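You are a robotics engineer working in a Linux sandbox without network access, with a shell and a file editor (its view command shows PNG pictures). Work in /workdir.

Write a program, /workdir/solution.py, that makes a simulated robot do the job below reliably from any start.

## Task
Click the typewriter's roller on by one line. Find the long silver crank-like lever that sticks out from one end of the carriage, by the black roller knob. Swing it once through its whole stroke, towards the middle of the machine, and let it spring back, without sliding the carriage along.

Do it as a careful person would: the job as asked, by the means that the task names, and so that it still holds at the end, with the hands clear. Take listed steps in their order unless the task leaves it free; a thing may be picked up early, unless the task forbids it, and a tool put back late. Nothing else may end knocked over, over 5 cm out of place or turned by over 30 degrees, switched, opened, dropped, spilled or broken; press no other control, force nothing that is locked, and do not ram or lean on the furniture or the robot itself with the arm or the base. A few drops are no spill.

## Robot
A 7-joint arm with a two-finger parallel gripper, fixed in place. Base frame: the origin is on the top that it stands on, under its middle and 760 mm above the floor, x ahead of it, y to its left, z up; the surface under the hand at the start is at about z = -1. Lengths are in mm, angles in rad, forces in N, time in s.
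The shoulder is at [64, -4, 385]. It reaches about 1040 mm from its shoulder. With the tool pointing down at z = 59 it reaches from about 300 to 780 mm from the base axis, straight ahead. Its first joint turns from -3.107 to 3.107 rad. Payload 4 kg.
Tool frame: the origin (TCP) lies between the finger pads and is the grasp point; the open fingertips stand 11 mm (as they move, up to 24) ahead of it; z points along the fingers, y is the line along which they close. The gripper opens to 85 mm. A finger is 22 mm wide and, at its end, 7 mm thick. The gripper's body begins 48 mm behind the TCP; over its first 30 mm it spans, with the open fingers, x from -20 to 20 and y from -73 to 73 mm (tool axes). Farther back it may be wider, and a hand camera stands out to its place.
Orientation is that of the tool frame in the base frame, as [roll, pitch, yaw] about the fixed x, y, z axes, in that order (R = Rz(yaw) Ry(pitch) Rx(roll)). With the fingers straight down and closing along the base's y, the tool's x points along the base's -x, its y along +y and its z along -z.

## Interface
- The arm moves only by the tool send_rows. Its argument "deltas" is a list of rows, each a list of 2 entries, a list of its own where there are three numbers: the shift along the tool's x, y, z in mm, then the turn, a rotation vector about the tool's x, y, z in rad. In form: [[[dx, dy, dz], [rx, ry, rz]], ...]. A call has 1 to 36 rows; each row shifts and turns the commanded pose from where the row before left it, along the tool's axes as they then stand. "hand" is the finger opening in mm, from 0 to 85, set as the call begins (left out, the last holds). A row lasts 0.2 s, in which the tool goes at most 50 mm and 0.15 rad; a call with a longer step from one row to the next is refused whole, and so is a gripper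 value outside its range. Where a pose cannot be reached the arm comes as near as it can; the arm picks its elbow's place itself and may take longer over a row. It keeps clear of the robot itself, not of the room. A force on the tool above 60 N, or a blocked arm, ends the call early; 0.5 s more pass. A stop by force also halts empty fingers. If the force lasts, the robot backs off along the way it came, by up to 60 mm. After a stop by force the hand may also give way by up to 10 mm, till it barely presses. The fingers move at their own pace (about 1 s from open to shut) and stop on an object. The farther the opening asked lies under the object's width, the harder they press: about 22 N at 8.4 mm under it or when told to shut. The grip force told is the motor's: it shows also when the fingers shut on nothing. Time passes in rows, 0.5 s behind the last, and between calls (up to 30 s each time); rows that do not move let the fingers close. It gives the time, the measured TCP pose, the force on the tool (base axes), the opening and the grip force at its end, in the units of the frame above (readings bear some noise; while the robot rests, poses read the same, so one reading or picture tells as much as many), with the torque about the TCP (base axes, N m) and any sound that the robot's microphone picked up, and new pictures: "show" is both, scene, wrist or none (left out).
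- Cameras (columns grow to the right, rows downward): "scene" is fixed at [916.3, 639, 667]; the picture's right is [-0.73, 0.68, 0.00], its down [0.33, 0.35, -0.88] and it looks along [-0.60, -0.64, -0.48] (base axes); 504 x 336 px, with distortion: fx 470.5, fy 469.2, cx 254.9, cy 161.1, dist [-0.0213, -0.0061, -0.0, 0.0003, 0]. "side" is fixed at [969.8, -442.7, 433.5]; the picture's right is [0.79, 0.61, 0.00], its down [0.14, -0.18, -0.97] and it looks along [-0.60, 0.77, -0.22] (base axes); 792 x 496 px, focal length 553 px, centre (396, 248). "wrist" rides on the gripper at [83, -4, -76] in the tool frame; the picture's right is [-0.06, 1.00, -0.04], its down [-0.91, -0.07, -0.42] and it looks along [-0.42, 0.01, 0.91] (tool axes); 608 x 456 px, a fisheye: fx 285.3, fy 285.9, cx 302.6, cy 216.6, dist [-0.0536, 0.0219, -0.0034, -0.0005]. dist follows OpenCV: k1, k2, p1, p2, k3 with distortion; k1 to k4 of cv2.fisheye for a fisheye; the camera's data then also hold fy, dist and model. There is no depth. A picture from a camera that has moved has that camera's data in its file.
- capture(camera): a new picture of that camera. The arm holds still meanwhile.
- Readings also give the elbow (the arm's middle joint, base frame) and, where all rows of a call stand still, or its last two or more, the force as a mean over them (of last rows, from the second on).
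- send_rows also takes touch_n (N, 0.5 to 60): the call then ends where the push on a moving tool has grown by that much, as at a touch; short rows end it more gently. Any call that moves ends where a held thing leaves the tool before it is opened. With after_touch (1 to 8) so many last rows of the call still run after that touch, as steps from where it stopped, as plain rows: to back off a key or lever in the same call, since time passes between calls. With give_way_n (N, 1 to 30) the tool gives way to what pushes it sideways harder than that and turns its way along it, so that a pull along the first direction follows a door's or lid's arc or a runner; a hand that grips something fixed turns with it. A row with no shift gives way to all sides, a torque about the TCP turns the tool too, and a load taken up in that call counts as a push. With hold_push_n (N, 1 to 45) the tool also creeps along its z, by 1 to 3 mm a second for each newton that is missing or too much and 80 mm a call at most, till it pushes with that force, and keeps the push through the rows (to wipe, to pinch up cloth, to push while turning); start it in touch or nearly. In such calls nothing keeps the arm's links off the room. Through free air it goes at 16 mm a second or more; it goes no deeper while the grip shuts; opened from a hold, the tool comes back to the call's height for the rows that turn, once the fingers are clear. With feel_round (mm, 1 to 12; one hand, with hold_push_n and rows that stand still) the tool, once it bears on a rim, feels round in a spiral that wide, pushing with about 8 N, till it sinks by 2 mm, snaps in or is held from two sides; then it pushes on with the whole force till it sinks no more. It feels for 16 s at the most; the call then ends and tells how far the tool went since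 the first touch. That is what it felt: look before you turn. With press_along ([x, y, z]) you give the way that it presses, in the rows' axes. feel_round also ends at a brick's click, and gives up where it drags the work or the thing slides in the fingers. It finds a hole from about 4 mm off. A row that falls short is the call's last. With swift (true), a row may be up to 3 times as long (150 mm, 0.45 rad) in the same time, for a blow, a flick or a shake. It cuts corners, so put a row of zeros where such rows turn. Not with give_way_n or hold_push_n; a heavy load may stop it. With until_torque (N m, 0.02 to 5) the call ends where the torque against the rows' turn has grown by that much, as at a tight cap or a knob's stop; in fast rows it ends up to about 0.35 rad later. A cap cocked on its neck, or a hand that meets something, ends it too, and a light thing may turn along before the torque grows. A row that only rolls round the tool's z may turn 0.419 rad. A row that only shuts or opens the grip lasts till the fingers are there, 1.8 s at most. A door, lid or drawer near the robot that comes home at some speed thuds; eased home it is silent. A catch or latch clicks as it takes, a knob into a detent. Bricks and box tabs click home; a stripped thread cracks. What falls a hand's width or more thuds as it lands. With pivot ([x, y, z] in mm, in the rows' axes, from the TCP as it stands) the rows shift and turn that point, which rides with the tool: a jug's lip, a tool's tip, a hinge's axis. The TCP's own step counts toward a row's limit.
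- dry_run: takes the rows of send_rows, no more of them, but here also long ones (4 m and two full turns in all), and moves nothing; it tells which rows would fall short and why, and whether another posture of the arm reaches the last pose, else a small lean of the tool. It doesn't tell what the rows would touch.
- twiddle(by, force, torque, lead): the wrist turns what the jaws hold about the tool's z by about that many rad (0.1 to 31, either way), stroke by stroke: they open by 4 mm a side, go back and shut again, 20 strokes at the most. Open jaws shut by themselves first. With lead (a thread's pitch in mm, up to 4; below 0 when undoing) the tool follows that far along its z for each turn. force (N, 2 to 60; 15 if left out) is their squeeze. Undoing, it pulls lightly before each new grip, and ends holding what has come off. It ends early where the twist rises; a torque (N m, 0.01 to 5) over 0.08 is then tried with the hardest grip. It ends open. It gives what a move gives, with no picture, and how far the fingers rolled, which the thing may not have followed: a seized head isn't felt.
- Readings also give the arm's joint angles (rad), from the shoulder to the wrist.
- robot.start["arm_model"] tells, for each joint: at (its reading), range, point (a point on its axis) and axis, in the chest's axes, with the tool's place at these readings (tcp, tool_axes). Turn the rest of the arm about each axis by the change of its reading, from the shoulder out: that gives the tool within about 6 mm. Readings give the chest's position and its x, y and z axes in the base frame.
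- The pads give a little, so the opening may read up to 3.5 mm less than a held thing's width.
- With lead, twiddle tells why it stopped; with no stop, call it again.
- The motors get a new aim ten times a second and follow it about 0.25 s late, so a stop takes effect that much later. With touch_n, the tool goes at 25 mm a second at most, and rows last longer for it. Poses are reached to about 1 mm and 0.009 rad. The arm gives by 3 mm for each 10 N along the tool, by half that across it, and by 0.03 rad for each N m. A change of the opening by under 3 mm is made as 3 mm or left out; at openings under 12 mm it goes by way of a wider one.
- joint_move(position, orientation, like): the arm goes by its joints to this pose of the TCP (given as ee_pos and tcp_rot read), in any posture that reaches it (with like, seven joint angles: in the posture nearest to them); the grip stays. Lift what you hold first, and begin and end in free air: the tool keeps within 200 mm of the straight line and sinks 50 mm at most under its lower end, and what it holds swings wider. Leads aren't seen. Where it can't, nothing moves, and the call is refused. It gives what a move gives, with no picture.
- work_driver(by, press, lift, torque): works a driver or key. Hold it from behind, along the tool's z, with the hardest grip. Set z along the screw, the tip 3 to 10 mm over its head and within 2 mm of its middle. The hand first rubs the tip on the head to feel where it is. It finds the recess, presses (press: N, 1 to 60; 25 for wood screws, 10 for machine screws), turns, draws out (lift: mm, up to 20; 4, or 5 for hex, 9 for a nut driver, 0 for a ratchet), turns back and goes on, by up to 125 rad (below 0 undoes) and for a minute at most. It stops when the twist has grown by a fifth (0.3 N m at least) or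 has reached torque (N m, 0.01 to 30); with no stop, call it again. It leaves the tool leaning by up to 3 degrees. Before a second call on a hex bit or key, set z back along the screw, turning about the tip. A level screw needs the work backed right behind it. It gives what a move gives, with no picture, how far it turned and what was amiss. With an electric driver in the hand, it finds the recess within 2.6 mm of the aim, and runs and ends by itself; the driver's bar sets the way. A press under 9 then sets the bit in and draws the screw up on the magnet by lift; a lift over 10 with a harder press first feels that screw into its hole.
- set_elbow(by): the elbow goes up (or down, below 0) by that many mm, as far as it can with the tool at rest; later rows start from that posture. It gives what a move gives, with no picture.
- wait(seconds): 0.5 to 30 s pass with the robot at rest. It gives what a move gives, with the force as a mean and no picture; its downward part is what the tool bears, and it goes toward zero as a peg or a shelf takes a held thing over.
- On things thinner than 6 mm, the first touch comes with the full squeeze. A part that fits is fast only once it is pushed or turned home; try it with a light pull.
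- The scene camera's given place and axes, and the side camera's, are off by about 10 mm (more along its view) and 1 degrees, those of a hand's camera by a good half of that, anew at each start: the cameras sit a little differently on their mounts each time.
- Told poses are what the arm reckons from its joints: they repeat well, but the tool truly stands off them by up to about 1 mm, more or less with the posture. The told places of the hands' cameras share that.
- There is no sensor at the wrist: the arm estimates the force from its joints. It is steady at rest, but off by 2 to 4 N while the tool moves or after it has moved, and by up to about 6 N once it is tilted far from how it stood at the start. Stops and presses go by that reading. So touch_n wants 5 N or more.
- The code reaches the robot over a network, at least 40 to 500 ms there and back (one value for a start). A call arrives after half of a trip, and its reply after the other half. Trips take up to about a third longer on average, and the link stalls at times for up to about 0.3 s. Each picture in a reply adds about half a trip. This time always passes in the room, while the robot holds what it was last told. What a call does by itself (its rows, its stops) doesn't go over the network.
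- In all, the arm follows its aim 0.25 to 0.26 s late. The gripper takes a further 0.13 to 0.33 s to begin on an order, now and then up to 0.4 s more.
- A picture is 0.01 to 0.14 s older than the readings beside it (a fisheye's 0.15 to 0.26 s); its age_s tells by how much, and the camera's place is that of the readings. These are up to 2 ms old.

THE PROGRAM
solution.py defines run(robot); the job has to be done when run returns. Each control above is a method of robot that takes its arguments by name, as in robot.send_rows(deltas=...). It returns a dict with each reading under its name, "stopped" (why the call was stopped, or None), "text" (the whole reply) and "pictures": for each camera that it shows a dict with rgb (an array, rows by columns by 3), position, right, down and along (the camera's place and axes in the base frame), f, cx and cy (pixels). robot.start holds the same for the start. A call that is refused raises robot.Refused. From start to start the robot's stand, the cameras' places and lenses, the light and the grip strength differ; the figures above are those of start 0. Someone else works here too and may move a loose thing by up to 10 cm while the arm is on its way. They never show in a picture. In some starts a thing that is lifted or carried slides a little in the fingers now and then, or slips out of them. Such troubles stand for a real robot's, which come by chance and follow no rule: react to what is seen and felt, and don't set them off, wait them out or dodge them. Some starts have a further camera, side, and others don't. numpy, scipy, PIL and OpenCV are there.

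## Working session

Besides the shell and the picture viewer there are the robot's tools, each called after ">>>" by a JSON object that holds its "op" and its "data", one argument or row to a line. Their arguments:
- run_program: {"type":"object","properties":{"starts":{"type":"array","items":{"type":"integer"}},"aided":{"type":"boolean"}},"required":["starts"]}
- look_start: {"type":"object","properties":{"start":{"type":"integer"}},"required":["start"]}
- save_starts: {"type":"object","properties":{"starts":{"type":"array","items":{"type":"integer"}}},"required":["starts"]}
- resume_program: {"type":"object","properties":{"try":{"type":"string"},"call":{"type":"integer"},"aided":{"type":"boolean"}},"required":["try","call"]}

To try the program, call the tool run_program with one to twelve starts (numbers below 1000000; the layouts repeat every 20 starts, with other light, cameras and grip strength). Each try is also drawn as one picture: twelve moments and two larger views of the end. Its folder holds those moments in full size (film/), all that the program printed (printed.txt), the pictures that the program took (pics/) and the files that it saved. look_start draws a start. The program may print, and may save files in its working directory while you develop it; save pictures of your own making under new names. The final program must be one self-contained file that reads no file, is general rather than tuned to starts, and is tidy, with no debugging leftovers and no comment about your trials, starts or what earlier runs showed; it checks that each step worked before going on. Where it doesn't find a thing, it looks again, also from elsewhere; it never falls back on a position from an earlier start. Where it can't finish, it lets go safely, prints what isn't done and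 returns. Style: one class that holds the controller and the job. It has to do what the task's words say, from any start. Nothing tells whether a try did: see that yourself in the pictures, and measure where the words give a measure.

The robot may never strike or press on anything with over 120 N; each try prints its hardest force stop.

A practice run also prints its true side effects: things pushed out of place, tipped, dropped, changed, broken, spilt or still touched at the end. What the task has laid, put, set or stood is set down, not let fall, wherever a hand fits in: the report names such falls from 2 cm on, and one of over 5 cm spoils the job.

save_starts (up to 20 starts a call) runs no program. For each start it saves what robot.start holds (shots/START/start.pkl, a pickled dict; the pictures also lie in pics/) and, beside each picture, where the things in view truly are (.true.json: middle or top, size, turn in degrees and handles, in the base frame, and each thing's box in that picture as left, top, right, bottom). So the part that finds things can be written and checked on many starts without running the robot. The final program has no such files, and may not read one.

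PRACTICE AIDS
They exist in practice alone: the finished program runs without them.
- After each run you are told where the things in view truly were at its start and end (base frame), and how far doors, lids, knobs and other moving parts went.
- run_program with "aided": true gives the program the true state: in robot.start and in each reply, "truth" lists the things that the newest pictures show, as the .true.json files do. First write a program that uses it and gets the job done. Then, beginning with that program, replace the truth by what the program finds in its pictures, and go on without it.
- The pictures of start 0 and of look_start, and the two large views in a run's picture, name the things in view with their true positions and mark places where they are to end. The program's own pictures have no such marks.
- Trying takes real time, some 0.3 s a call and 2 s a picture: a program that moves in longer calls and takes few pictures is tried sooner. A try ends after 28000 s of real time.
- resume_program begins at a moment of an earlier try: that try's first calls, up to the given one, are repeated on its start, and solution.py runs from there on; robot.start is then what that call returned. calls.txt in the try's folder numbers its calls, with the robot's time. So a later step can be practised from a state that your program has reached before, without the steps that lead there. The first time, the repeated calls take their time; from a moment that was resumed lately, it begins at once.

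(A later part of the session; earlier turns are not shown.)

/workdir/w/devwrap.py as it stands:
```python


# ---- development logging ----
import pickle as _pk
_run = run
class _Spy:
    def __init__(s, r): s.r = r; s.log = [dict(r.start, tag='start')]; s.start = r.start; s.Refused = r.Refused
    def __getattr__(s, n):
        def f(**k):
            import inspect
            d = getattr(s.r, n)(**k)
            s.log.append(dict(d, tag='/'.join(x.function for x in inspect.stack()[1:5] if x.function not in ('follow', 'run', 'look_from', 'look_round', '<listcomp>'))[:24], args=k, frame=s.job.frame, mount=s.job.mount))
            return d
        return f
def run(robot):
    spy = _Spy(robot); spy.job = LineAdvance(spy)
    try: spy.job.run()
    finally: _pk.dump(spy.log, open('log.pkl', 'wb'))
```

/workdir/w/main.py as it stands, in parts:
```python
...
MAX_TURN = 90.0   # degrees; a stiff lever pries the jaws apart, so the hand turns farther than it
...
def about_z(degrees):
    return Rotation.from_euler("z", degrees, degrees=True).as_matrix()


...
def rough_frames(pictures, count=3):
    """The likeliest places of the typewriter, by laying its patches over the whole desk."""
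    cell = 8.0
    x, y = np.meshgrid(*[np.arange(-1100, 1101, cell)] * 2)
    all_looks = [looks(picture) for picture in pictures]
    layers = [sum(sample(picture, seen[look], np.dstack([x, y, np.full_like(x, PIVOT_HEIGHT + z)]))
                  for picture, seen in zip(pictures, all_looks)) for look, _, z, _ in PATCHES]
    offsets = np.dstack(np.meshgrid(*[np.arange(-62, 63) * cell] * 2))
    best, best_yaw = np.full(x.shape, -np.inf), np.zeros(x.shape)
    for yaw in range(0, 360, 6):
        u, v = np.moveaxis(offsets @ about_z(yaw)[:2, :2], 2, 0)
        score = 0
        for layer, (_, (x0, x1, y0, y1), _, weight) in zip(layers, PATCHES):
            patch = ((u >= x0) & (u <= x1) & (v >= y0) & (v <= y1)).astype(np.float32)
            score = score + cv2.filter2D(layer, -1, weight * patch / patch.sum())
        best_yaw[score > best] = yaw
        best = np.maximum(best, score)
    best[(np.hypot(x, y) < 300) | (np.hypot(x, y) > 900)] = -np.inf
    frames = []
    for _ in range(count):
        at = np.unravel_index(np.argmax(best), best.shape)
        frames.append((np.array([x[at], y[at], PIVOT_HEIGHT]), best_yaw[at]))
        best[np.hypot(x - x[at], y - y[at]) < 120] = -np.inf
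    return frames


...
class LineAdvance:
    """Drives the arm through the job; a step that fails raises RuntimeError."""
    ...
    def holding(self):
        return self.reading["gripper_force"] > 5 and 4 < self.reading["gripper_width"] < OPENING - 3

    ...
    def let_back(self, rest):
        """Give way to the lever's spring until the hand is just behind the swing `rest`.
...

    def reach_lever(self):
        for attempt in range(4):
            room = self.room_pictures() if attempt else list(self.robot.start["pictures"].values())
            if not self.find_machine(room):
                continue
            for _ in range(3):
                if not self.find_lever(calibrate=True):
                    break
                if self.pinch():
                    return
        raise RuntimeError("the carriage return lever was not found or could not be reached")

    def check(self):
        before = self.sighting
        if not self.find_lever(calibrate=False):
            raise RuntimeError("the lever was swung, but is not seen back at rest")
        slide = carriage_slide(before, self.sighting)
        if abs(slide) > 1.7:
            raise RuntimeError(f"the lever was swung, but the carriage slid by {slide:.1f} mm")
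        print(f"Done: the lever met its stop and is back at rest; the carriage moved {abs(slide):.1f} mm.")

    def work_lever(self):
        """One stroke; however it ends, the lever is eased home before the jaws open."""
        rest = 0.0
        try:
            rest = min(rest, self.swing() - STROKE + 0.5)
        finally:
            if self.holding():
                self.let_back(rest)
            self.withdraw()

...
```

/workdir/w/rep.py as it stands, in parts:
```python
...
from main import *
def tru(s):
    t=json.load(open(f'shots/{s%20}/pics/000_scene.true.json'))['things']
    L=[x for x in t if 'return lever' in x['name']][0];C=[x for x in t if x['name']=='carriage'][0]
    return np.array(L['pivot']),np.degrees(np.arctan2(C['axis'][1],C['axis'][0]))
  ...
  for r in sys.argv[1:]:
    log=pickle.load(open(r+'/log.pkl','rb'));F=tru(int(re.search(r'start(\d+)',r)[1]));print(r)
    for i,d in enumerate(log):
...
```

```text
truly, at the start (base frame, mm): carriage return lever middle [-5.0, -583.0, 135.0], turned to -0.0 degrees (shut 0.0, open 30.0); carriage middle [-170.0, -511.0, 95.0], slid to -59.0 (shut -102.0, open 101.0); ribbon cover lid middle [-172.0, -426.0, 168.0], turned to 88.2 degrees (shut 0.0, open 89.0); thin ribbon spool middle [-95.0, -479.0, 104.0], turned to -0.0 degrees (shut 0.0, open 360.0); line start margin stop middle [-88.0, -610.0, 136.0], slid to 0.0 (shut 0.0, open 51.0); carriage release lever middle [-74.0, -607.0, 124.0], turned to -0.0 degrees (shut 0.0, open 16.0); paper guide middle [-104.0, -582.0, 121.0], slid to 12.0 (shut 0.0, open 30.0); paper bail middle [-155.0, -488.0, 124.0], turned to -0.0 degrees (shut 0.0, open 70.0); backspace key middle [-25.0, -425.0, 56.0], slid to -0.0 (shut 0.0, open 13.0); thin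 spool ribbon middle [-142.0, -467.0, 99.0], turned to -0.0 degrees (shut 0.0, open 10.0); letter a type bar middle [-107.0, -453.0, 79.0], turned to 0.1 degrees (shut 0.0, open 131.0); two key middle [-40.0, -410.0, 55.0], slid to -0.0 (shut 0.0, open 13.0); two type bar middle [-107.0, -450.0, 77.0], turned to 0.1 degrees (shut 0.0, open 130.0); platen knob middle [-153.0, -492.0, 102.0], turned to 0.0 degrees (shut 0.0, open 360.0); letter z type bar middle [-108.0, -448.0, 75.0], turned to 0.1 degrees (shut 0.0, open 129.0); letter w type bar middle [-109.0, -445.0, 73.0], turned to 0.1 degrees (shut 0.0, open 129.0)
truly, at the end (base frame, mm): carriage return lever middle [-3.0, -583.0, 135.0], turned to -0.0 degrees (shut 0.0, open 30.0); carriage middle [-169.0, -512.0, 95.0], slid to -59.0 (shut -102.0, open 101.0); line start margin stop middle [-86.0, -611.0, 136.0], slid to 0.0 (shut 0.0, open 51.0); carriage release lever middle [-71.0, -607.0, 124.0], turned to -0.0 degrees (shut 0.0, open 16.0); paper guide middle [-102.0, -583.0, 121.0], slid to 12.0 (shut 0.0, open 30.0); thin ribbon spool middle [-93.0, -480.0, 104.0], turned to 0.0 degrees (shut 0.0, open 360.0); touch control lever middle [-57.0, -450.0, 88.0], slid to 9.0 (shut 0.0, open 40.0); paper bail middle [-153.0, -489.0, 124.0], turned to -0.0 degrees (shut 0.0, open 70.0); platen knob middle [-151.0, -494.0, 102.0], turned to 15.0 degrees (shut 0.0, open 360.0); ribbon cover lid middle [-171.0, -428.0, 168.0], turned to 88.5 degrees (shut 0.0, open 89.0); thin spool ribbon middle [-140.0, -468.0, 99.0], turned to -0.0 degrees (shut 0.0, open 10.0); backspace key middle [-24.0, -425.0, 56.0], slid to -0.0 (shut 0.0, open 13.0); letter x type bar middle [-110.0, -437.0, 68.0], turned to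 0.1 degrees (shut 0.0, open 126.0); reed bundle middle [-93.0, -797.0, 150.0], turned 171.0 degrees; two key middle [-40.0, -410.0, 55.0], slid to -0.0 (shut 0.0, open 13.0); letter e type bar middle [-111.0, -433.0, 67.0], turned to 0.1 degrees (shut 0.0, open 125.0)
truly, parts that move: carriage return lever turns from 0 (shut) to 30 (open) degrees: -0 at the start, -0 to 30 on the way, -0 at the end; carriage slides from -102 (shut) to 101 (open) mm: -59 at the start, -59 to -59 on the way, -59 at the end; ribbon cover lid turns from 0 (shut) to 89 (open) degrees: 88.2 at the start, 88.2 to 88.5 on the way, 88.5 at the end; thin ribbon spool turns from 0 (shut) to 360 (open) degrees: -0 at the start, -0 to -0 on the way, 0 at the end; line start margin stop slides from 0 (shut) to 51 (open) mm: 0 at the start, 0 to 0 on the way, 0 at the end; carriage release lever turns from 0 (shut) to 16 (open) degrees: -0 at the start, -0 to -0 on the way, -0 at the end; paper guide slides from 0 (shut) to 30 (open) mm: 12 at the start, 12 to 12 on the way, 12 at the end; paper bail turns from 0 (shut) to 70 (open) degrees: -0 at the start, -0 to -0 on the way, -0 at the end
Done: the lever met its stop and is back at rest; the carriage moved 0.1 mm.

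start 114: the program ran to its end; ended at 80 s after 36 calls; force stops 0; side effects: none; picture: runs/020_start114/film.png
truly, at the start (base frame, mm): carriage return lever middle [422.0, 463.0, 136.0], turned to -0.0 degrees (shut 0.0, open 30.0); carriage middle [496.0, 298.0, 96.0], slid to -59.0 (shut -102.0, open 101.0); tumbler middle [249.0, 568.0, 40.0], turned -40.0 degrees; wide shift key middle [281.0, 325.0, 34.0], slid to -0.0 (shut 0.0, open 13.0); shift lock key middle [301.0, 331.0, 40.0], slid to -0.0 (shut 0.0, open 13.0); backspace key middle [330.0, 332.0, 57.0], slid to -0.0 (shut 0.0, open 13.0); letter q key middle [315.0, 318.0, 48.0], slid to -0.0 (shut 0.0, open 13.0); letter a key middle [301.0, 311.0, 40.0], slid to -0.0 (shut 0.0, open 13.0); letter z key middle [287.0, 302.0, 33.0], slid to -0.0 (shut 0.0, open 13.0); two key middle [332.0, 311.0, 57.0], slid to -0.0 (shut 0.0, open 13.0); letter w key middle [316.0, 300.0, 48.0], slid to -0.0 (shut 0.0, open 13.0); letter s key middle [302.0, 293.0, 40.0], slid to -0.0 (shut 0.0, open 13.0)
truly, at the end (base frame, mm): carriage return lever middle [420.0, 465.0, 136.0], turned to -0.0 degrees (shut 0.0, open 30.0); carriage middle [495.0, 300.0, 96.0], slid to -59.0 (shut -102.0, open 101.0); line start margin stop middle [500.0, 429.0, 138.0], slid to 0.0 (shut 0.0, open 51.0); carriage release lever middle [487.0, 436.0, 125.0], turned to -0.0 degrees (shut 0.0, open 16.0); paper guide middle [493.0, 398.0, 123.0], slid to 12.0 (shut 0.0, open 30.0); thin ribbon spool middle [418.0, 327.0, 106.0], turned to -0.0 degrees (shut 0.0, open 360.0); touch control lever middle [371.0, 330.0, 89.0], slid to 9.0 (shut 0.0, open 40.0); paper bail middle [468.0, 294.0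, 125.0], turned to -0.0 degrees (shut 0.0, open 70.0); platen knob middle [470.0, 298.0, 104.0], turned to 15.0 degrees (shut 0.0, open 360.0); ribbon cover lid middle [440.0, 237.0, 169.0], turned to 88.5 degrees (shut 0.0, open 89.0); thin spool ribbon middle [445.0, 287.0, 100.0], turned to -0.0 degrees (shut 0.0, open 10.0); letter a type bar middle [410.0, 300.0, 80.0], turned to 0.2 degrees (shut 0.0, open 131.0); two type bar middle [408.0, 297.0, 78.0], turned to 0.2 degrees (shut 0.0, open 130.0); letter z type bar middle [407.0, 295.0, 76.0], turned to 0.2 degrees (shut 0.0, open 129.0); letter w type bar middle [405.0, 292.0, 74.0], turned to 0.2 degrees (shut 0.0, open 129.0); backspace key middle [330.0, 334.0, 57.0], slid to -0.0 (shut 0.0, open 13.0)
truly, parts that move: carriage return lever turns from 0 (shut) to 30 (open) degrees: -0 at the start, -0 to 30 on the way, -0 at the end; carriage slides from -102 (shut) to 101 (open) mm: -59 at the start, -59 to -59 on the way, -59 at the end; wide shift key slides from 0 (shut) to 13 (open) mm: -0 at the start, -0 to -0 on the way, -0 at the end; shift lock key slides from 0 (shut) to 13 (open) mm: -0 at the start, -0 to -0 on the way, -0 at the end; backspace key slides from 0 (shut) to 13 (open) mm: -0 at the start, -0 to -0 on the way, -0 at the end; letter q key slides from 0 (shut) to 13 (open) mm: -0 at the start, -0 to -0 on the way, -0 at the end; letter a key slides from 0 (shut) to 13 (open) mm: -0 at the start, -0 to -0 on the way, -0 at the end; letter z key slides from 0 (shut) to 13 (open) mm: -0 at the start, -0 to -0 on the way, -0 at the end
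Done: the lever met its stop and is back at rest; the carriage moved 0.2 mm.

start 115: the program ran to its end; ended at 76 s after 37 calls; force stops 0; side effects: none; picture: runs/020_start115/film.png
truly, at the start (base frame, mm): carriage return lever middle [614.0, 86.0, 138.0], turned to -0.0 degrees (shut 0.0, open 30.0); carriage middle [547.0, -82.0, 98.0], slid to -59.0 (shut -102.0, open 101.0); touch control lever middle [482.0, 28.0, 91.0], slid to 9.0 (shut 0.0, open 40.0); line start margin stop middle [644.0, 4.0, 140.0], slid to 0.0 (shut 0.0, open 51.0); carriage release lever middle [640.0, 18.0, 127.0], turned to -0.0 degrees (shut 0.0, open 16.0); thin ribbon spool middle [513.0, -8.0, 108.0], turned to -0.0 degrees (shut 0.0, open 360.0); paper guide middle [616.0, -13.0, 125.0], slid to 12.0 (shut 0.0, open 30.0); ribbon cover lid middle [463.0, -87.0, 171.0], turned to 88.2 degrees (shut 0.0, open 89.0); backspace key middle [456.0, 60.0, 59.0], slid to -0.0 (shut 0.0, open 13.0); tumbler middle [491.0, 297.0, 42.0], turned 119.0 degrees; two key middle [442.0, 44.0, 59.0], slid to -0.0 (shut 0.0, open 13.0); letter q key middle [435.0, 62.0, 50.0], slid to -0.0 (shut 0.0, open 13.0); shift lock key middle [435.0, 80.0, 42.0], slid to -0.0 (shut 0.0, open 13.0); paper bail middle [524.0, -67.0, 127.0], turned to -0.0 degrees (shut 0.0, open 70.0); three key middle [430.0, 30.0, 59.0], slid to -0.0 (shut 0.0, open 13.0); wide shift key middle [417.0, 90.0, 36.0], slid to -0.0 (shut 0.0, open 13.0)
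truly, at the end (base frame, mm): carriage return lever middle [615.0, 89.0, 138.0], turned to -0.0 degrees (shut 0.0, open 30.0); carriage middle [550.0, -80.0, 98.0], slid to -59.0 (shut -102.0, open 101.0); line start margin stop middle [646.0, 7.0, 140.0], slid to 0.0 (shut 0.0, open 51.0); carriage release lever middle [641.0, 21.0, 127.0], turned to -0.0 degrees (shut 0.0, open 16.0); paper guide middle [618.0, -10.0, 125.0], slid to 12.0 (shut 0.0, open 30.0); thin ribbon spool middle [515.0, -6.0, 107.0], turned to -0.0 degrees (shut 0.0, open 360.0); touch control lever middle [484.0, 30.0, 91.0], slid to 9.0 (shut 0.0, open 40.0); paper bail middle [526.0, -65.0, 127.0], turned to -0.0 degrees (shut 0.0, open 70.0); platen knob middle [531.0, -63.0, 106.0], turned to 15.0 degrees (shut 0.0, open 360.0); ribbon cover lid middle [466.0, -85.0, 171.0], turned to 88.4 degrees (shut 0.0, open 89.0); thin spool ribbon middle [505.0, -53.0, 102.0], turned to -0.0 degrees (shut 0.0, open 10.0); letter a type bar middle [489.0, -19.0, 82.0], turned to 0.2 degrees (shut 0.0, open 131.0); two type bar middle [487.0, -19.0, 80.0], turned to 0.2 degrees (shut 0.0, open 130.0); letter z type bar middle [484.0, -20.0, 78.0], turned to 0.2 degrees (shut 0.0, open 129.0); letter w type bar middle [481.0, -21.0, 76.0], turned to 0.2 degrees (shut 0.0, open 129.0); backspace key middle [458.0, 62.0, 59.0], slid to -0.0 (shut 0.0, open 13.0)
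truly, parts that move: carriage return lever turns from 0 (shut) to 30 (open) degrees: -0 at the start, -0 to 30 on the way, -0 at the end; carriage slides from -102 (shut) to 101 (open) mm: -59 at the start, -59 to -59 on the way, -59 at the end; touch control lever slides from 0 (shut) to 40 (open) mm: 9 at the start, 9 to 9 on the way, 9 at the end; line start margin stop slides from 0 (shut) to 51 (open) mm: 0 at the start, 0 to 0 on the way, 0 at the end; carriage release lever turns from 0 (shut) to 16 (open) degrees: -0 at the start, -0 to -0 on the way, -0 at the end; thin ribbon spool turns from 0 (shut) to 360 (open) degrees: -0 at the start, -0 to -0 on the way, -0 at the end; paper guide slides from 0 (shut) to 30 (open) mm: 12 at the start, 12 to 12 on the way, 12 at the end; ribbon cover lid turns from 0 (shut) to 89 (open) degrees: 88.2 at the start, 88.2 to 88.4 on the way, 88.4 at the end
Done: the lever met its stop and is back at rest; the carriage moved 0.1 mm.
```

```bash
cd /workdir && python3 - <<'EOF'
s=open('w/rep.py').read()
s=s.replace("def tru(s):\n","def tru(s,log=()):\n    for d in log:\n        t={x['name']:x for x in d.get('truth',[])}\n        if 'carriage' in t and 'carriage return lever' in t: return np.array(t['carriage return lever']['pivot']),np.degrees(np.arctan2(t['carriage']['axis'][1],t['carriage']['axis'][0]))\n").replace("r)[1]));print(r)","r)[1]),log);print(r)")
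open('w/rep.py','w').write(s)
for f in ('w/sum.py','w/t5.py'):
    s=open(f).read().replace("r)[1]))","r)[1]),log)");open(f,'w').write(s)
EOF
python3 w/sum.py runs/020_*; python3 w/rep.py runs/020_start107 | grep -E 'runs|step|withdraw' | cut -c1-170
```

```text
020_start102 frame [ 0.5 -1.  -0.7] 0.3 gf 78.2 wmax 8.3 Mmax 2.0 Fmax 11 end [(6.7, 0.9), (6.7, 0.0)] lever 30.0 car -59.0 -59.0 platen 15.0 creep [-2. -1.  0.] 
020_start103 frame [ 0.6  0.1 -0.6] 0.6 gf 60.3 wmax 10.8 Mmax 1.8 Fmax 12 end [(6.8, 1.0), (6.8, -0.0)] lever 30.0 car -59.0 -59.0 platen 15.0 creep [-1. -1.  1.] 
020_start104 frame [ 0.   1.3 -2.9] 0.3 gf 43.2 wmax 9.9 Mmax 1.0 Fmax 9 end [(6.8, 1.3), (6.8, -0.0)] lever 30.0 car -59.0 -59.0 platen 15.0 creep [-3.  0.  0.] 
020_start105 frame [0.7 1.1 1.3] 0.4 gf 51.6 wmax 10.9 Mmax 1.5 Fmax 9 end [(6.7, 1.2), (6.7, -0.0)] lever 30.0 car -59.0 -59.0 platen 15.0 creep [-2. -1.  0.] 
020_start106 frame [ 0.1 -0.3 -0.5] 0.2 gf 28.8 wmax 10.5 Mmax 0.8 Fmax 8 end [(7.1, 2.8), (6.8, -0.0)] lever 30.0 car -59.0 -59.0 platen 15.0 creep [-2. -1.  0.] 
020_start107 frame [ 0.6 -0.4 -1.4] 0.3 gf 52.5 wmax 10.8 Mmax 1.4 Fmax 7 end [(6.8, 1.3), (6.8, -0.0)] lever 30.0 car -59.0 -59.0 platen 15.1 creep [-2. -2.  0.] 
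020_start108 frame [ 0.9  0.6 -0.9] 0.2 gf 52.1 wmax 11.1 Mmax 1.4 Fmax 7 end [(6.8, 1.5), (6.8, -0.0)] lever 30.0 car -59.0 -59.0 platen 15.0 creep [-3. -2.  0.] 
020_start109 frame [ 0.5 -0.2 -1. ] 0.1 gf 71.8 wmax 10.4 Mmax 2.0 Fmax 12 end [(6.8, 1.2), (6.8, -0.0)] lever 30.0 car -59.0 -59.0 platen 15.0 creep [-1. -1.  0.] 
020_start111 frame [ 0.4  0.2 -0.4] 0.2 gf 75.7 wmax 9.9 Mmax 2.2 Fmax 12 end [(6.9, 1.2), (6.9, -0.0)] lever 30.0 car -59.0 -59.0 platen 15.0 creep [-3. -2.  0.] 
020_start113 frame [ 1.3 -0.4  0.7] 0.5 gf 75.5 wmax 10.4 Mmax 2.0 Fmax 11 end [(6.8, 0.4), (6.8, -0.0)] lever 30.0 car -59.0 -59.0 platen 15.0 creep [-1. -1.  0.] 
020_start114 frame [ 0.6 -0.4 -0.6] 0.3 gf 69.3 wmax 8.3 Mmax 1.6 Fmax 11 end [(6.7, 0.2), (6.7, -0.0)] lever 30.0 car -59.0 -59.0 platen 15.0 creep [-3. -2.  0.] 
020_start115 frame [-0.1  0.4 -0.7] 0.5 gf 32.7 wmax 11.3 Mmax 0.9 Fmax 7 end [(6.9, 1.6), (6.9, -0.0)] lever 30.0 car -59.0 -59.0 platen 15.0 creep [-4. -1.  0.] 
runs/020_start107
14 step/swing/w 37.2 [-23.6 -51.1  17.6] sw 3.7 tu 2.6 F [ 2. -2.  2.] [-0.1  0.2 -0.4] 6.8 52.4 | 2.4 [0. 0. 0.] -59.0 -0.0   
15 step/swing/w 38.2 [-21.4 -51.8  17.7] sw 6.1 tu 5.5 F [ 1. -0.  1.] [-0.2 -0.  -0.4] 6.8 52.6 | 5.2 [0. 0. 0.] -59.0 2.6   
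16 step/swing/w 39.1 [-18.9 -53.1  17.6] sw 8.9 tu 8.3 F [ 2. -3.  0.] [ 0.2  0.  -0.4] 6.8 52.4 | 8.0 [0. 0. 0.] -59.0 5.4   
17 step/swing/w 40.1 [-16.  -53.9  17.7] sw 12.0 tu 11.5 F [ 4. -1.  1.] [ 0.   0.3 -0.4] 6.8 52.3 | 11.1 [0. 0. 0.] -59.0 8.6   
18 step/swing/w 41.0 [-13.6 -54.8  17.7] sw 14.5 tu 14.2 F [ 1. -2. -0.] [ 0.1 -0.3 -0.4] 6.8 52.7 | 13.8 [0. 0. 0.] -59.0 13.5   
19 step/swing/w 42.0 [-11.  -55.2  17.7] sw 17.2 tu 17.1 F [ 2. -3.  0.] [ 0.  -0.  -0.5] 6.8 52.8 | 16.6 [0. 0. 0.] -59.0 14.2   
20 step/swing/w 42.9 [ -7.8 -55.8  17.6] sw 20.5 tu 20.3 F [ 2. -0.  2.] [-0.1 -0.1 -0.6] 6.8 52.5 | 19.8 [0. 0. 0.] -59.0 15.1   
21 step/swing/w 43.8 [ -5.3 -56.1  17.6] sw 23.1 tu 23.2 F [-0. -2. -0.] [ 0.2 -0.4 -0.6] 6.8 52.9 | 22.6 [0. 0. 0.] -59.0 15.1   
22 step/swing/w 44.8 [ -2.3 -56.3  17.6] sw 26.2 tu 26.3 F [0. 0. 0.] [-0.1 -0.3 -0.6] 6.8 52.8 | 25.8 [0. 0. 0.] -59.0 15.1   
23 step/swing/w 45.7 [  0.6 -56.4  17.6] sw 29.1 tu 29.1 F [2. 1. 2.] [-0.2 -0.  -0.5] 6.8 52.8 | 28.5 [0. 0. 0.] -59.0 15.1   ['heard: thud']
24 step/swing/w 46.6 [  2.  -56.6  17.4] sw 30.5 tu 31.4 F [-1.  1.  1.] [-0.  -0.1 -1.1] 7.1 52.3 | 30.0 [0. 0. 0.] -59.0 15.1   
25 step/swing/w 47.7 [  2.1 -57.3  17.8] sw 30.5 tu 35.8 F [-1.  0.  0.] [ 0.1  0.1 -1.4] 8.7 52.7 | 30.0 [ 0. -1.  0.] -59.0 15.1   
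26 step/swing/w 48.9 [  2.  -57.1  17.8] sw 30.5 tu 40.7 F [-2.  1. -1.] [-0.2 -0.1 -1.4] 10.8 52.6 | 30.0 [ 0. -1.  0.] -59.0 15.1   
27 step/let_bac 50.0 [  1.6 -57.3  17.6] sw 30.1 tu 36.6 F [ 6. -2.  2.] [ 0.2 -0.1 -1.1] 8.7 52.9 | 30.0 [-1. -2.  0.] -59.0 15.1   
28 step/let_bac 51.5 [ -5.4 -56.9  17.7] sw 23.1 tu 25.8 F [ 6. -3.  3.] [-0.  -0.2 -0.8] 6.8 53.0 | 23.9 [-2. -2.  0.] -59.0 15.1   
29 step/let_bac 53.1 [-14.9 -55.4  17.6] sw 13.4 tu 15.5 F [ 2. -2.  1.] [ 0.4 -0.1 -0.6] 6.8 51.8 | 14.2 [-2. -2.  0.] -59.0 15.1   
30 step/let_bac 54.2 [-20.4 -54.   17.5] sw 7.8 tu 9.5 F [ 2. -4.  4.] [ 0.1 -0.2 -0.6] 6.8 52.6 | 8.2 [-2. -2.  0.] -59.0 15.1   
31 step/let_bac 55.5 [-26.7 -51.3  17.6] sw 1.0 tu 2.6 F [ 2. -1.  0.] [-0.2 -0.1 -0.4] 6.8 53.2 | 1.3 [-2. -2.  0.] -59.0 15.1   
32 step/let_bac 56.4 [-27.6 -50.7  17.7] sw -0.1 tu 0.7 F [ 3. -1.  2.] [-0.1  0.1  0.1] 6.8 52.9 | -0.0 [-2. -2.  0.] -59.0 15.1   
33 withdraw/wor 58.1 [-27.9 -49.4  17.5] sw -0.9 tu 0.2 F [-1.  0.  0.] [-0.1 -0.  -0.1] 48.0 0.0 | -0.0 [-2. -2.  0.] -59.0 15.1   
34 withdraw/wor 60.7 [-27.9 -49.6 142.9] sw -0.8 tu 0.2 F [-2. -0.  0.] [ 0.1 -0.1 -0.2] 48.0 0.1 | -0.0 [-2. -2.  0.] -59.0 15.1   
```

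```bash
cd /workdir && cat > w/fault.py <<'EOF'

_find = LineAdvance.find_lever
_n = [0]
def _faulty(self, calibrate):
    ok = _find(self, calibrate); _n[0] += 1
    print('find', _n[0], ok, self.frame)
    if _n[0] == 1:
        d = about_z(self.frame[1]) @ [-60, -70, 0]; self.frame = (self.frame[0] + d, self.frame[1]); self.cap = self.cap + d
    if _n[0] == 2:
        self.frame = (self.frame[0] + [0, 0, 28], self.frame[1])
    return ok
_r2 = run
def run(robot):
    global MAX_TURN
    if abs(robot.start['ee_pos'][0] - 347.1) < 1: MAX_TURN = 40
    else: LineAdvance.find_lever = _faulty
    _r2(robot)
EOF
cat w/main.py w/devwrap.py w/fault.py > solution.py
```

```text
(no output)
```

>>> {"op": "run_program", "data": {
  "starts": [16,0],
  "aided": true
}}

```text
start 16: the program ran to its end; ended at 105 s after 50 calls; force stops 0; side effects: none; picture: runs/021_start16/film.png
truly, at the start (base frame, mm): carriage return lever middle [627.0, 27.0, 142.0], turned to -0.0 degrees (shut 0.0, open 30.0); carriage middle [544.0, -133.0, 103.0], slid to -59.0 (shut -102.0, open 101.0); ribbon cover lid middle [460.0, -129.0, 175.0], turned to 88.2 degrees (shut 0.0, open 89.0); paper bail middle [522.0, -116.0, 131.0], turned to -0.0 degrees (shut 0.0, open 70.0); thin ribbon spool middle [518.0, -55.0, 112.0], turned to -0.0 degrees (shut 0.0, open 360.0); thin spool ribbon middle [502.0, -102.0, 106.0], turned to -0.0 degrees (shut 0.0, open 10.0); platen knob middle [527.0, -114.0, 110.0], turned to 0.0 degrees (shut 0.0, open 360.0); ribbon carrier middle [468.0, -138.0, 102.0], slid to -0.0 (shut 0.0, open 12.0); letter q type bar middle [493.0, -66.0, 88.0], turned to 0.1 degrees (shut 0.0, open 131.0); paper guide middle [620.0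, -72.0, 129.0], slid to 12.0 (shut 0.0, open 30.0); letter a type bar middle [491.0, -66.0, 86.0], turned to 0.1 degrees (shut 0.0, open 131.0); line end margin stop middle [464.0, -237.0, 143.0], slid to 0.0 (shut 0.0, open 51.0); line start margin stop middle [649.0, -57.0, 144.0], slid to 0.0 (shut 0.0, open 51.0); two type bar middle [488.0, -66.0, 84.0], turned to 0.1 degrees (shut 0.0, open 130.0); full spool ribbon middle [432.0, -170.0, 106.0], turned to -0.0 degrees (shut 0.0, open 10.0); letter z type bar middle [485.0, -67.0, 82.0], turned to 0.1 degrees (shut 0.0, open 129.0)
truly, at the end (base frame, mm): carriage return lever middle [628.0, 29.0, 142.0], turned to -0.0 degrees (shut 0.0, open 30.0); carriage middle [547.0, -132.0, 103.0], slid to -59.0 (shut -102.0, open 101.0); line start margin stop middle [651.0, -55.0, 144.0], slid to 0.0 (shut 0.0, open 51.0); carriage release lever middle [648.0, -41.0, 131.0], turned to -0.0 degrees (shut 0.0, open 16.0); paper guide middle [622.0, -70.0, 129.0], slid to 12.0 (shut 0.0, open 30.0); thin ribbon spool middle [519.0, -54.0, 112.0], turned to 0.0 degrees (shut 0.0, open 360.0); touch control lever middle [492.0, -16.0, 95.0], slid to 9.0 (shut 0.0, open 40.0); paper bail middle [525.0, -115.0, 131.0], turned to -0.0 degrees (shut 0.0, open 70.0); platen knob middle [529.0, -113.0, 110.0], turned to 15.0 degrees (shut 0.0, open 360.0); letter q type bar middle [495.0, -65.0, 88.0], turned to 0.2 degrees (shut 0.0, open 131.0); thin spool ribbon middle [504.0, -101.0, 106.0], turned to -0.0 degrees (shut 0.0, open 10.0); ribbon cover lid middle [462.0, -128.0, 176.0], turned to 88.4 degrees (shut 0.0, open 89.0); letter a type bar middle [493.0, -65.0, 86.0], turned to 0.2 degrees (shut 0.0, open 131.0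); two type bar middle [490.0, -65.0, 84.0], turned to 0.2 degrees (shut 0.0, open 130.0); letter z type bar middle [487.0, -66.0, 82.0], turned to 0.2 degrees (shut 0.0, open 129.0); backspace key middle [469.0, 19.0, 63.0], slid to -0.0 (shut 0.0, open 13.0)
truly, parts that move: carriage return lever turns from 0 (shut) to 30 (open) degrees: -0 at the start, -0 to 30 on the way, -0 at the end; carriage slides from -102 (shut) to 101 (open) mm: -59 at the start, -59 to -59 on the way, -59 at the end; ribbon cover lid turns from 0 (shut) to 89 (open) degrees: 88.2 at the start, 88.2 to 88.4 on the way, 88.4 at the end; paper bail turns from 0 (shut) to 70 (open) degrees: -0 at the start, -0 to -0 on the way, -0 at the end; thin ribbon spool turns from 0 (shut) to 360 (open) degrees: -0 at the start, -0 to -0 on the way, 0 at the end; thin spool ribbon turns from 0 (shut) to 10 (open) degrees: -0 at the start, -0 to -0 on the way, -0 at the end; platen knob turns from 0 (shut) to 360 (open) degrees: 0 at the start, 0 to 15 on the way, 15 at the end; ribbon carrier slides from 0 (shut) to 12 (open) mm: -0 at the start, -0 to -0 on the way, -0 at the end
find 1 True (array([640.43224803, -28.57330147, 137.13841942]), np.float64(-135.70933148885698))
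find 2 True (array([640.0884017 , -29.52635569, 136.65835363]), np.float64(-135.6714043221821))
find 3 True (array([639.79195048, -28.80364487, 136.84795525]), np.float64(-135.868338452873))
find 4 True (array([641.90709066, -26.41829559, 136.17884495]), np.float64(-135.28463655021923))
Done: the lever met its stop and is back at rest; the carriage moved 0.1 mm.

start 0: the program ran to its end; ended at 58 s after 29 calls; force stops 0; side effects: none; picture: runs/021_start0/film.png
truly, at the start (base frame, mm): carriage return lever middle [667.0, 69.0, 142.0], turned to -0.0 degrees (shut 0.0, open 30.0); carriage middle [592.0, -95.0, 103.0], slid to -59.0 (shut -102.0, open 101.0)
truly, at the end (base frame, mm): carriage return lever middle [667.0, 71.0, 142.0], turned to -0.0 degrees (shut 0.0, open 30.0); carriage middle [593.0, -93.0, 102.0], slid to -59.0 (shut -102.0, open 101.0); line start margin stop middle [693.0, -12.0, 144.0], slid to 0.0 (shut 0.0, open 51.0); carriage release lever middle [690.0, 2.0, 131.0], turned to -0.0 degrees (shut 0.0, open 16.0); paper guide middle [665.0, -28.0, 129.0], slid to 12.0 (shut 0.0, open 30.0); thin ribbon spool middle [562.0, -18.0, 112.0], turned to -0.0 degrees (shut 0.0, open 360.0); paper bail middle [570.0, -77.0, 131.0], turned to -0.0 degrees (shut 0.0, open 70.0); touch control lever middle [533.0, 19.0, 95.0], slid to 9.0 (shut 0.0, open 40.0); platen knob middle [575.0, -76.0, 110.0], turned to 14.6 degrees (shut 0.0, open 360.0); thin spool ribbon middle [549.0, -64.0, 106.0], turned to -0.0 degrees (shut 0.0, open 10.0); ribbon cover lid middle [509.0, -94.0, 175.0], turned to 88.4 degrees (shut 0.0, open 89.0); backspace key middle [508.0, 53.0, 63.0], slid to -0.0 (shut 0.0, open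 13.0); two key middle [493.0, 37.0, 63.0], slid to -0.0 (shut 0.0, open 13.0); ribbon carrier middle [518.0, -103.0, 102.0], slid to -0.0 (shut 0.0, open 12.0); letter q key middle [488.0, 55.0, 54.0], slid to -0.0 (shut 0.0, open 13.0); three key middle [481.0, 23.0, 63.0], slid to -0.0 (shut 0.0, open 13.0)
truly, parts that move: carriage return lever turns from 0 (shut) to 30 (open) degrees: -0 at the start, -0 to 17.1 on the way, -0 at the end; carriage slides from -102 (shut) to 101 (open) mm: -59 at the start, -59 to -59 on the way, -59 at the end; ribbon cover lid turns from 0 (shut) to 89 (open) degrees: 88.2 at the start, 88.2 to 88.4 on the way, 88.4 at the end; paper bail turns from 0 (shut) to 70 (open) degrees: -0 at the start, -0 to -0 on the way, -0 at the end; thin ribbon spool turns from 0 (shut) to 360 (open) degrees: -0 at the start, -0 to -0 on the way, -0 at the end; thin spool ribbon turns from 0 (shut) to 10 (open) degrees: -0 at the start, -0 to -0 on the way, -0 at the end; platen knob turns from 0 (shut) to 360 (open) degrees: 0 at the start, 0 to 14.6 on the way, 14.6 at the end; ribbon carrier slides from 0 (shut) to 12 (open) mm: -0 at the start, -0 to -0 on the way, -0 at the end
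Not done: the lever jammed 16 degrees into its stroke.
```

```bash
cd /workdir && python3 - <<'EOF'
s=open('w/main.py').read()
def sub(a,b):
    global s
    assert s.count(a)==1,(s.count(a),a)
    s=s.replace(a,b)
sub('''        for _ in range(count):
            drag =''','''        for _ in range(count):
            if not self.holding():
                return
            drag =''')
sub('''            if self.holding():
                self.let_back(rest)
''','''            self.let_back(rest)
''')
sub('''print(f"Done: the lever met its stop and is back at rest; the carriage moved {abs(slide):.1f} mm.")''',
    '''print("Done: the lever met its stop and is back at rest, and no slide of the carriage is seen.")''')
sub('''    def reach_lever(self):
''','''    def reach_lever(self):
        """Find the lever and take hold of it, looking afresh after every miss."""
''')
sub('''    def check(self):
''','''    def check(self):
        """See that the lever is back at rest and that the carriage stands where it stood."""
''')
open('w/main.py','w').write(s)
EOF
cp w/main.py solution.py; python3 -m pyflakes solution.py 2>&1 | head; python3 -c "import solution"; awk 'length>110' solution.py; grep -nE 'truth|open\(|pickle' solution.py; sed -n '/# The job/,$p' solution.py
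```

```text
python3.13: No module named pyflakes
    # The job

    def pinch(self):
        """Lower the jaws round the lever's arm and shut them; if that fails, go up again."""
        if not self.unmoved(self.look_from(self.hold_pose(-TRAIL, 0, lift=HOVER))):
            return False
        lowered = (self.follow([self.hold_pose(-TRAIL, 0, lift=40)], speed=15)
                   and self.follow([self.hold_pose(-TRAIL, 0)], speed=5, rest=2, touch_n=7, show="wrist"))
        if lowered and self.unmoved(self.wrist_picture()):
            self.follow([self.aim], hand=0)
            if self.holding() and self.reading["gripper_width"] < 11:
                return True
        self.withdraw()
        return False

    def swing(self):
        """Twist the lever on until it is felt to meet its stop; gives the hand's swing there.

        The hand's place advances only as the lever drags it, so no push on the carriage builds up.
        """
        free_force, free_twist = np.array(self.reading["wrist_force"]), self.reading["moment"][2]
        swings = [self.hand_swing()] * 2
        while self.turn_aim < MAX_TURN:
            drag = swings[-1] - self.swing_aim
            self.step(swing=drag + min(drag, 1.2), turn=3.0 if drag > 0.8 else 5.0)
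            swings.append(self.hand_swing())
            if not self.holding():
                raise RuntimeError(f"the lever slipped out {swings[-1]:.0f} degrees into its stroke")
            if swings[-1] > STROKE - 8 and swings[-1] - swings[-3] < 0.5:
                return swings[-1]
            if (np.linalg.norm(self.reading["wrist_force"] - free_force) > MAX_FORCE
                    or free_twist - self.reading["moment"][2] > MAX_TWIST):
                break
        raise RuntimeError(f"the lever jammed {swings[-1]:.0f} degrees into its stroke")

    def let_back(self, rest):
        """Give way to the lever's spring until the hand is just behind the swing `rest`.

        The pads end flat on the arm: jaws that open askew nudge the lever, and with it the roller.
        """
        way = self.swing_aim - (rest - TRAIL)
        count = int(np.ceil(way / 6.5))
        for _ in range(count):
            if not self.holding():
                return
            drag = self.hand_swing() - self.swing_aim
            self.step(swing=-way / count, turn=-way / count - 1.3 * (drag - TRAIL))
        self.step(swing=0.0, turn=-self.turn_aim)

    def withdraw(self):
        """Open the jaws and lift the hand straight up, clear of the machine."""
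        self.follow([self.aim], hand=OPENING)
        height = self.frame[0][2] + HOLD[2] + HOVER + 40
        for _ in range(3):
            if self.follow([(np.r_[self.aim[0][:2], height], self.aim[1])], speed=15):
                return
        raise RuntimeError("the hand could not be lifted clear of the machine")

    def reach_lever(self):
        """Find the lever and take hold of it, looking afresh after every miss."""
        for attempt in range(4):
            room = self.room_pictures() if attempt else list(self.robot.start["pictures"].values())
            if not self.find_machine(room):
                continue
            for _ in range(3):
                if not self.find_lever(calibrate=True):
                    break
                if self.pinch():
                    return
        raise RuntimeError("the carriage return lever was not found or could not be reached")

    def check(self):
        """See that the lever is back at rest and that the carriage stands where it stood."""
        before = self.sighting
        if not self.find_lever(calibrate=False):
            raise RuntimeError("the lever was swung, but is not seen back at rest")
        slide = carriage_slide(before, self.sighting)
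        if abs(slide) > 1.7:
            raise RuntimeError(f"the lever was swung, but the carriage slid by {slide:.1f} mm")
        print("Done: the lever met its stop and is back at rest, and no slide of the carriage is seen.")

    def work_lever(self):
        """One stroke; however it ends, the lever is eased home before the jaws open."""
        rest = 0.0
        try:
            rest = min(rest, self.swing() - STROKE + 0.5)
        finally:
            self.let_back(rest)
            self.withdraw()

    def run(self):
        try:
            self.reach_lever()
            self.work_lever()
            self.check()
        except (RuntimeError, self.robot.Refused) as trouble:
            print(f"Not done: {trouble}.")


def run(robot):
    LineAdvance(robot).run()
```

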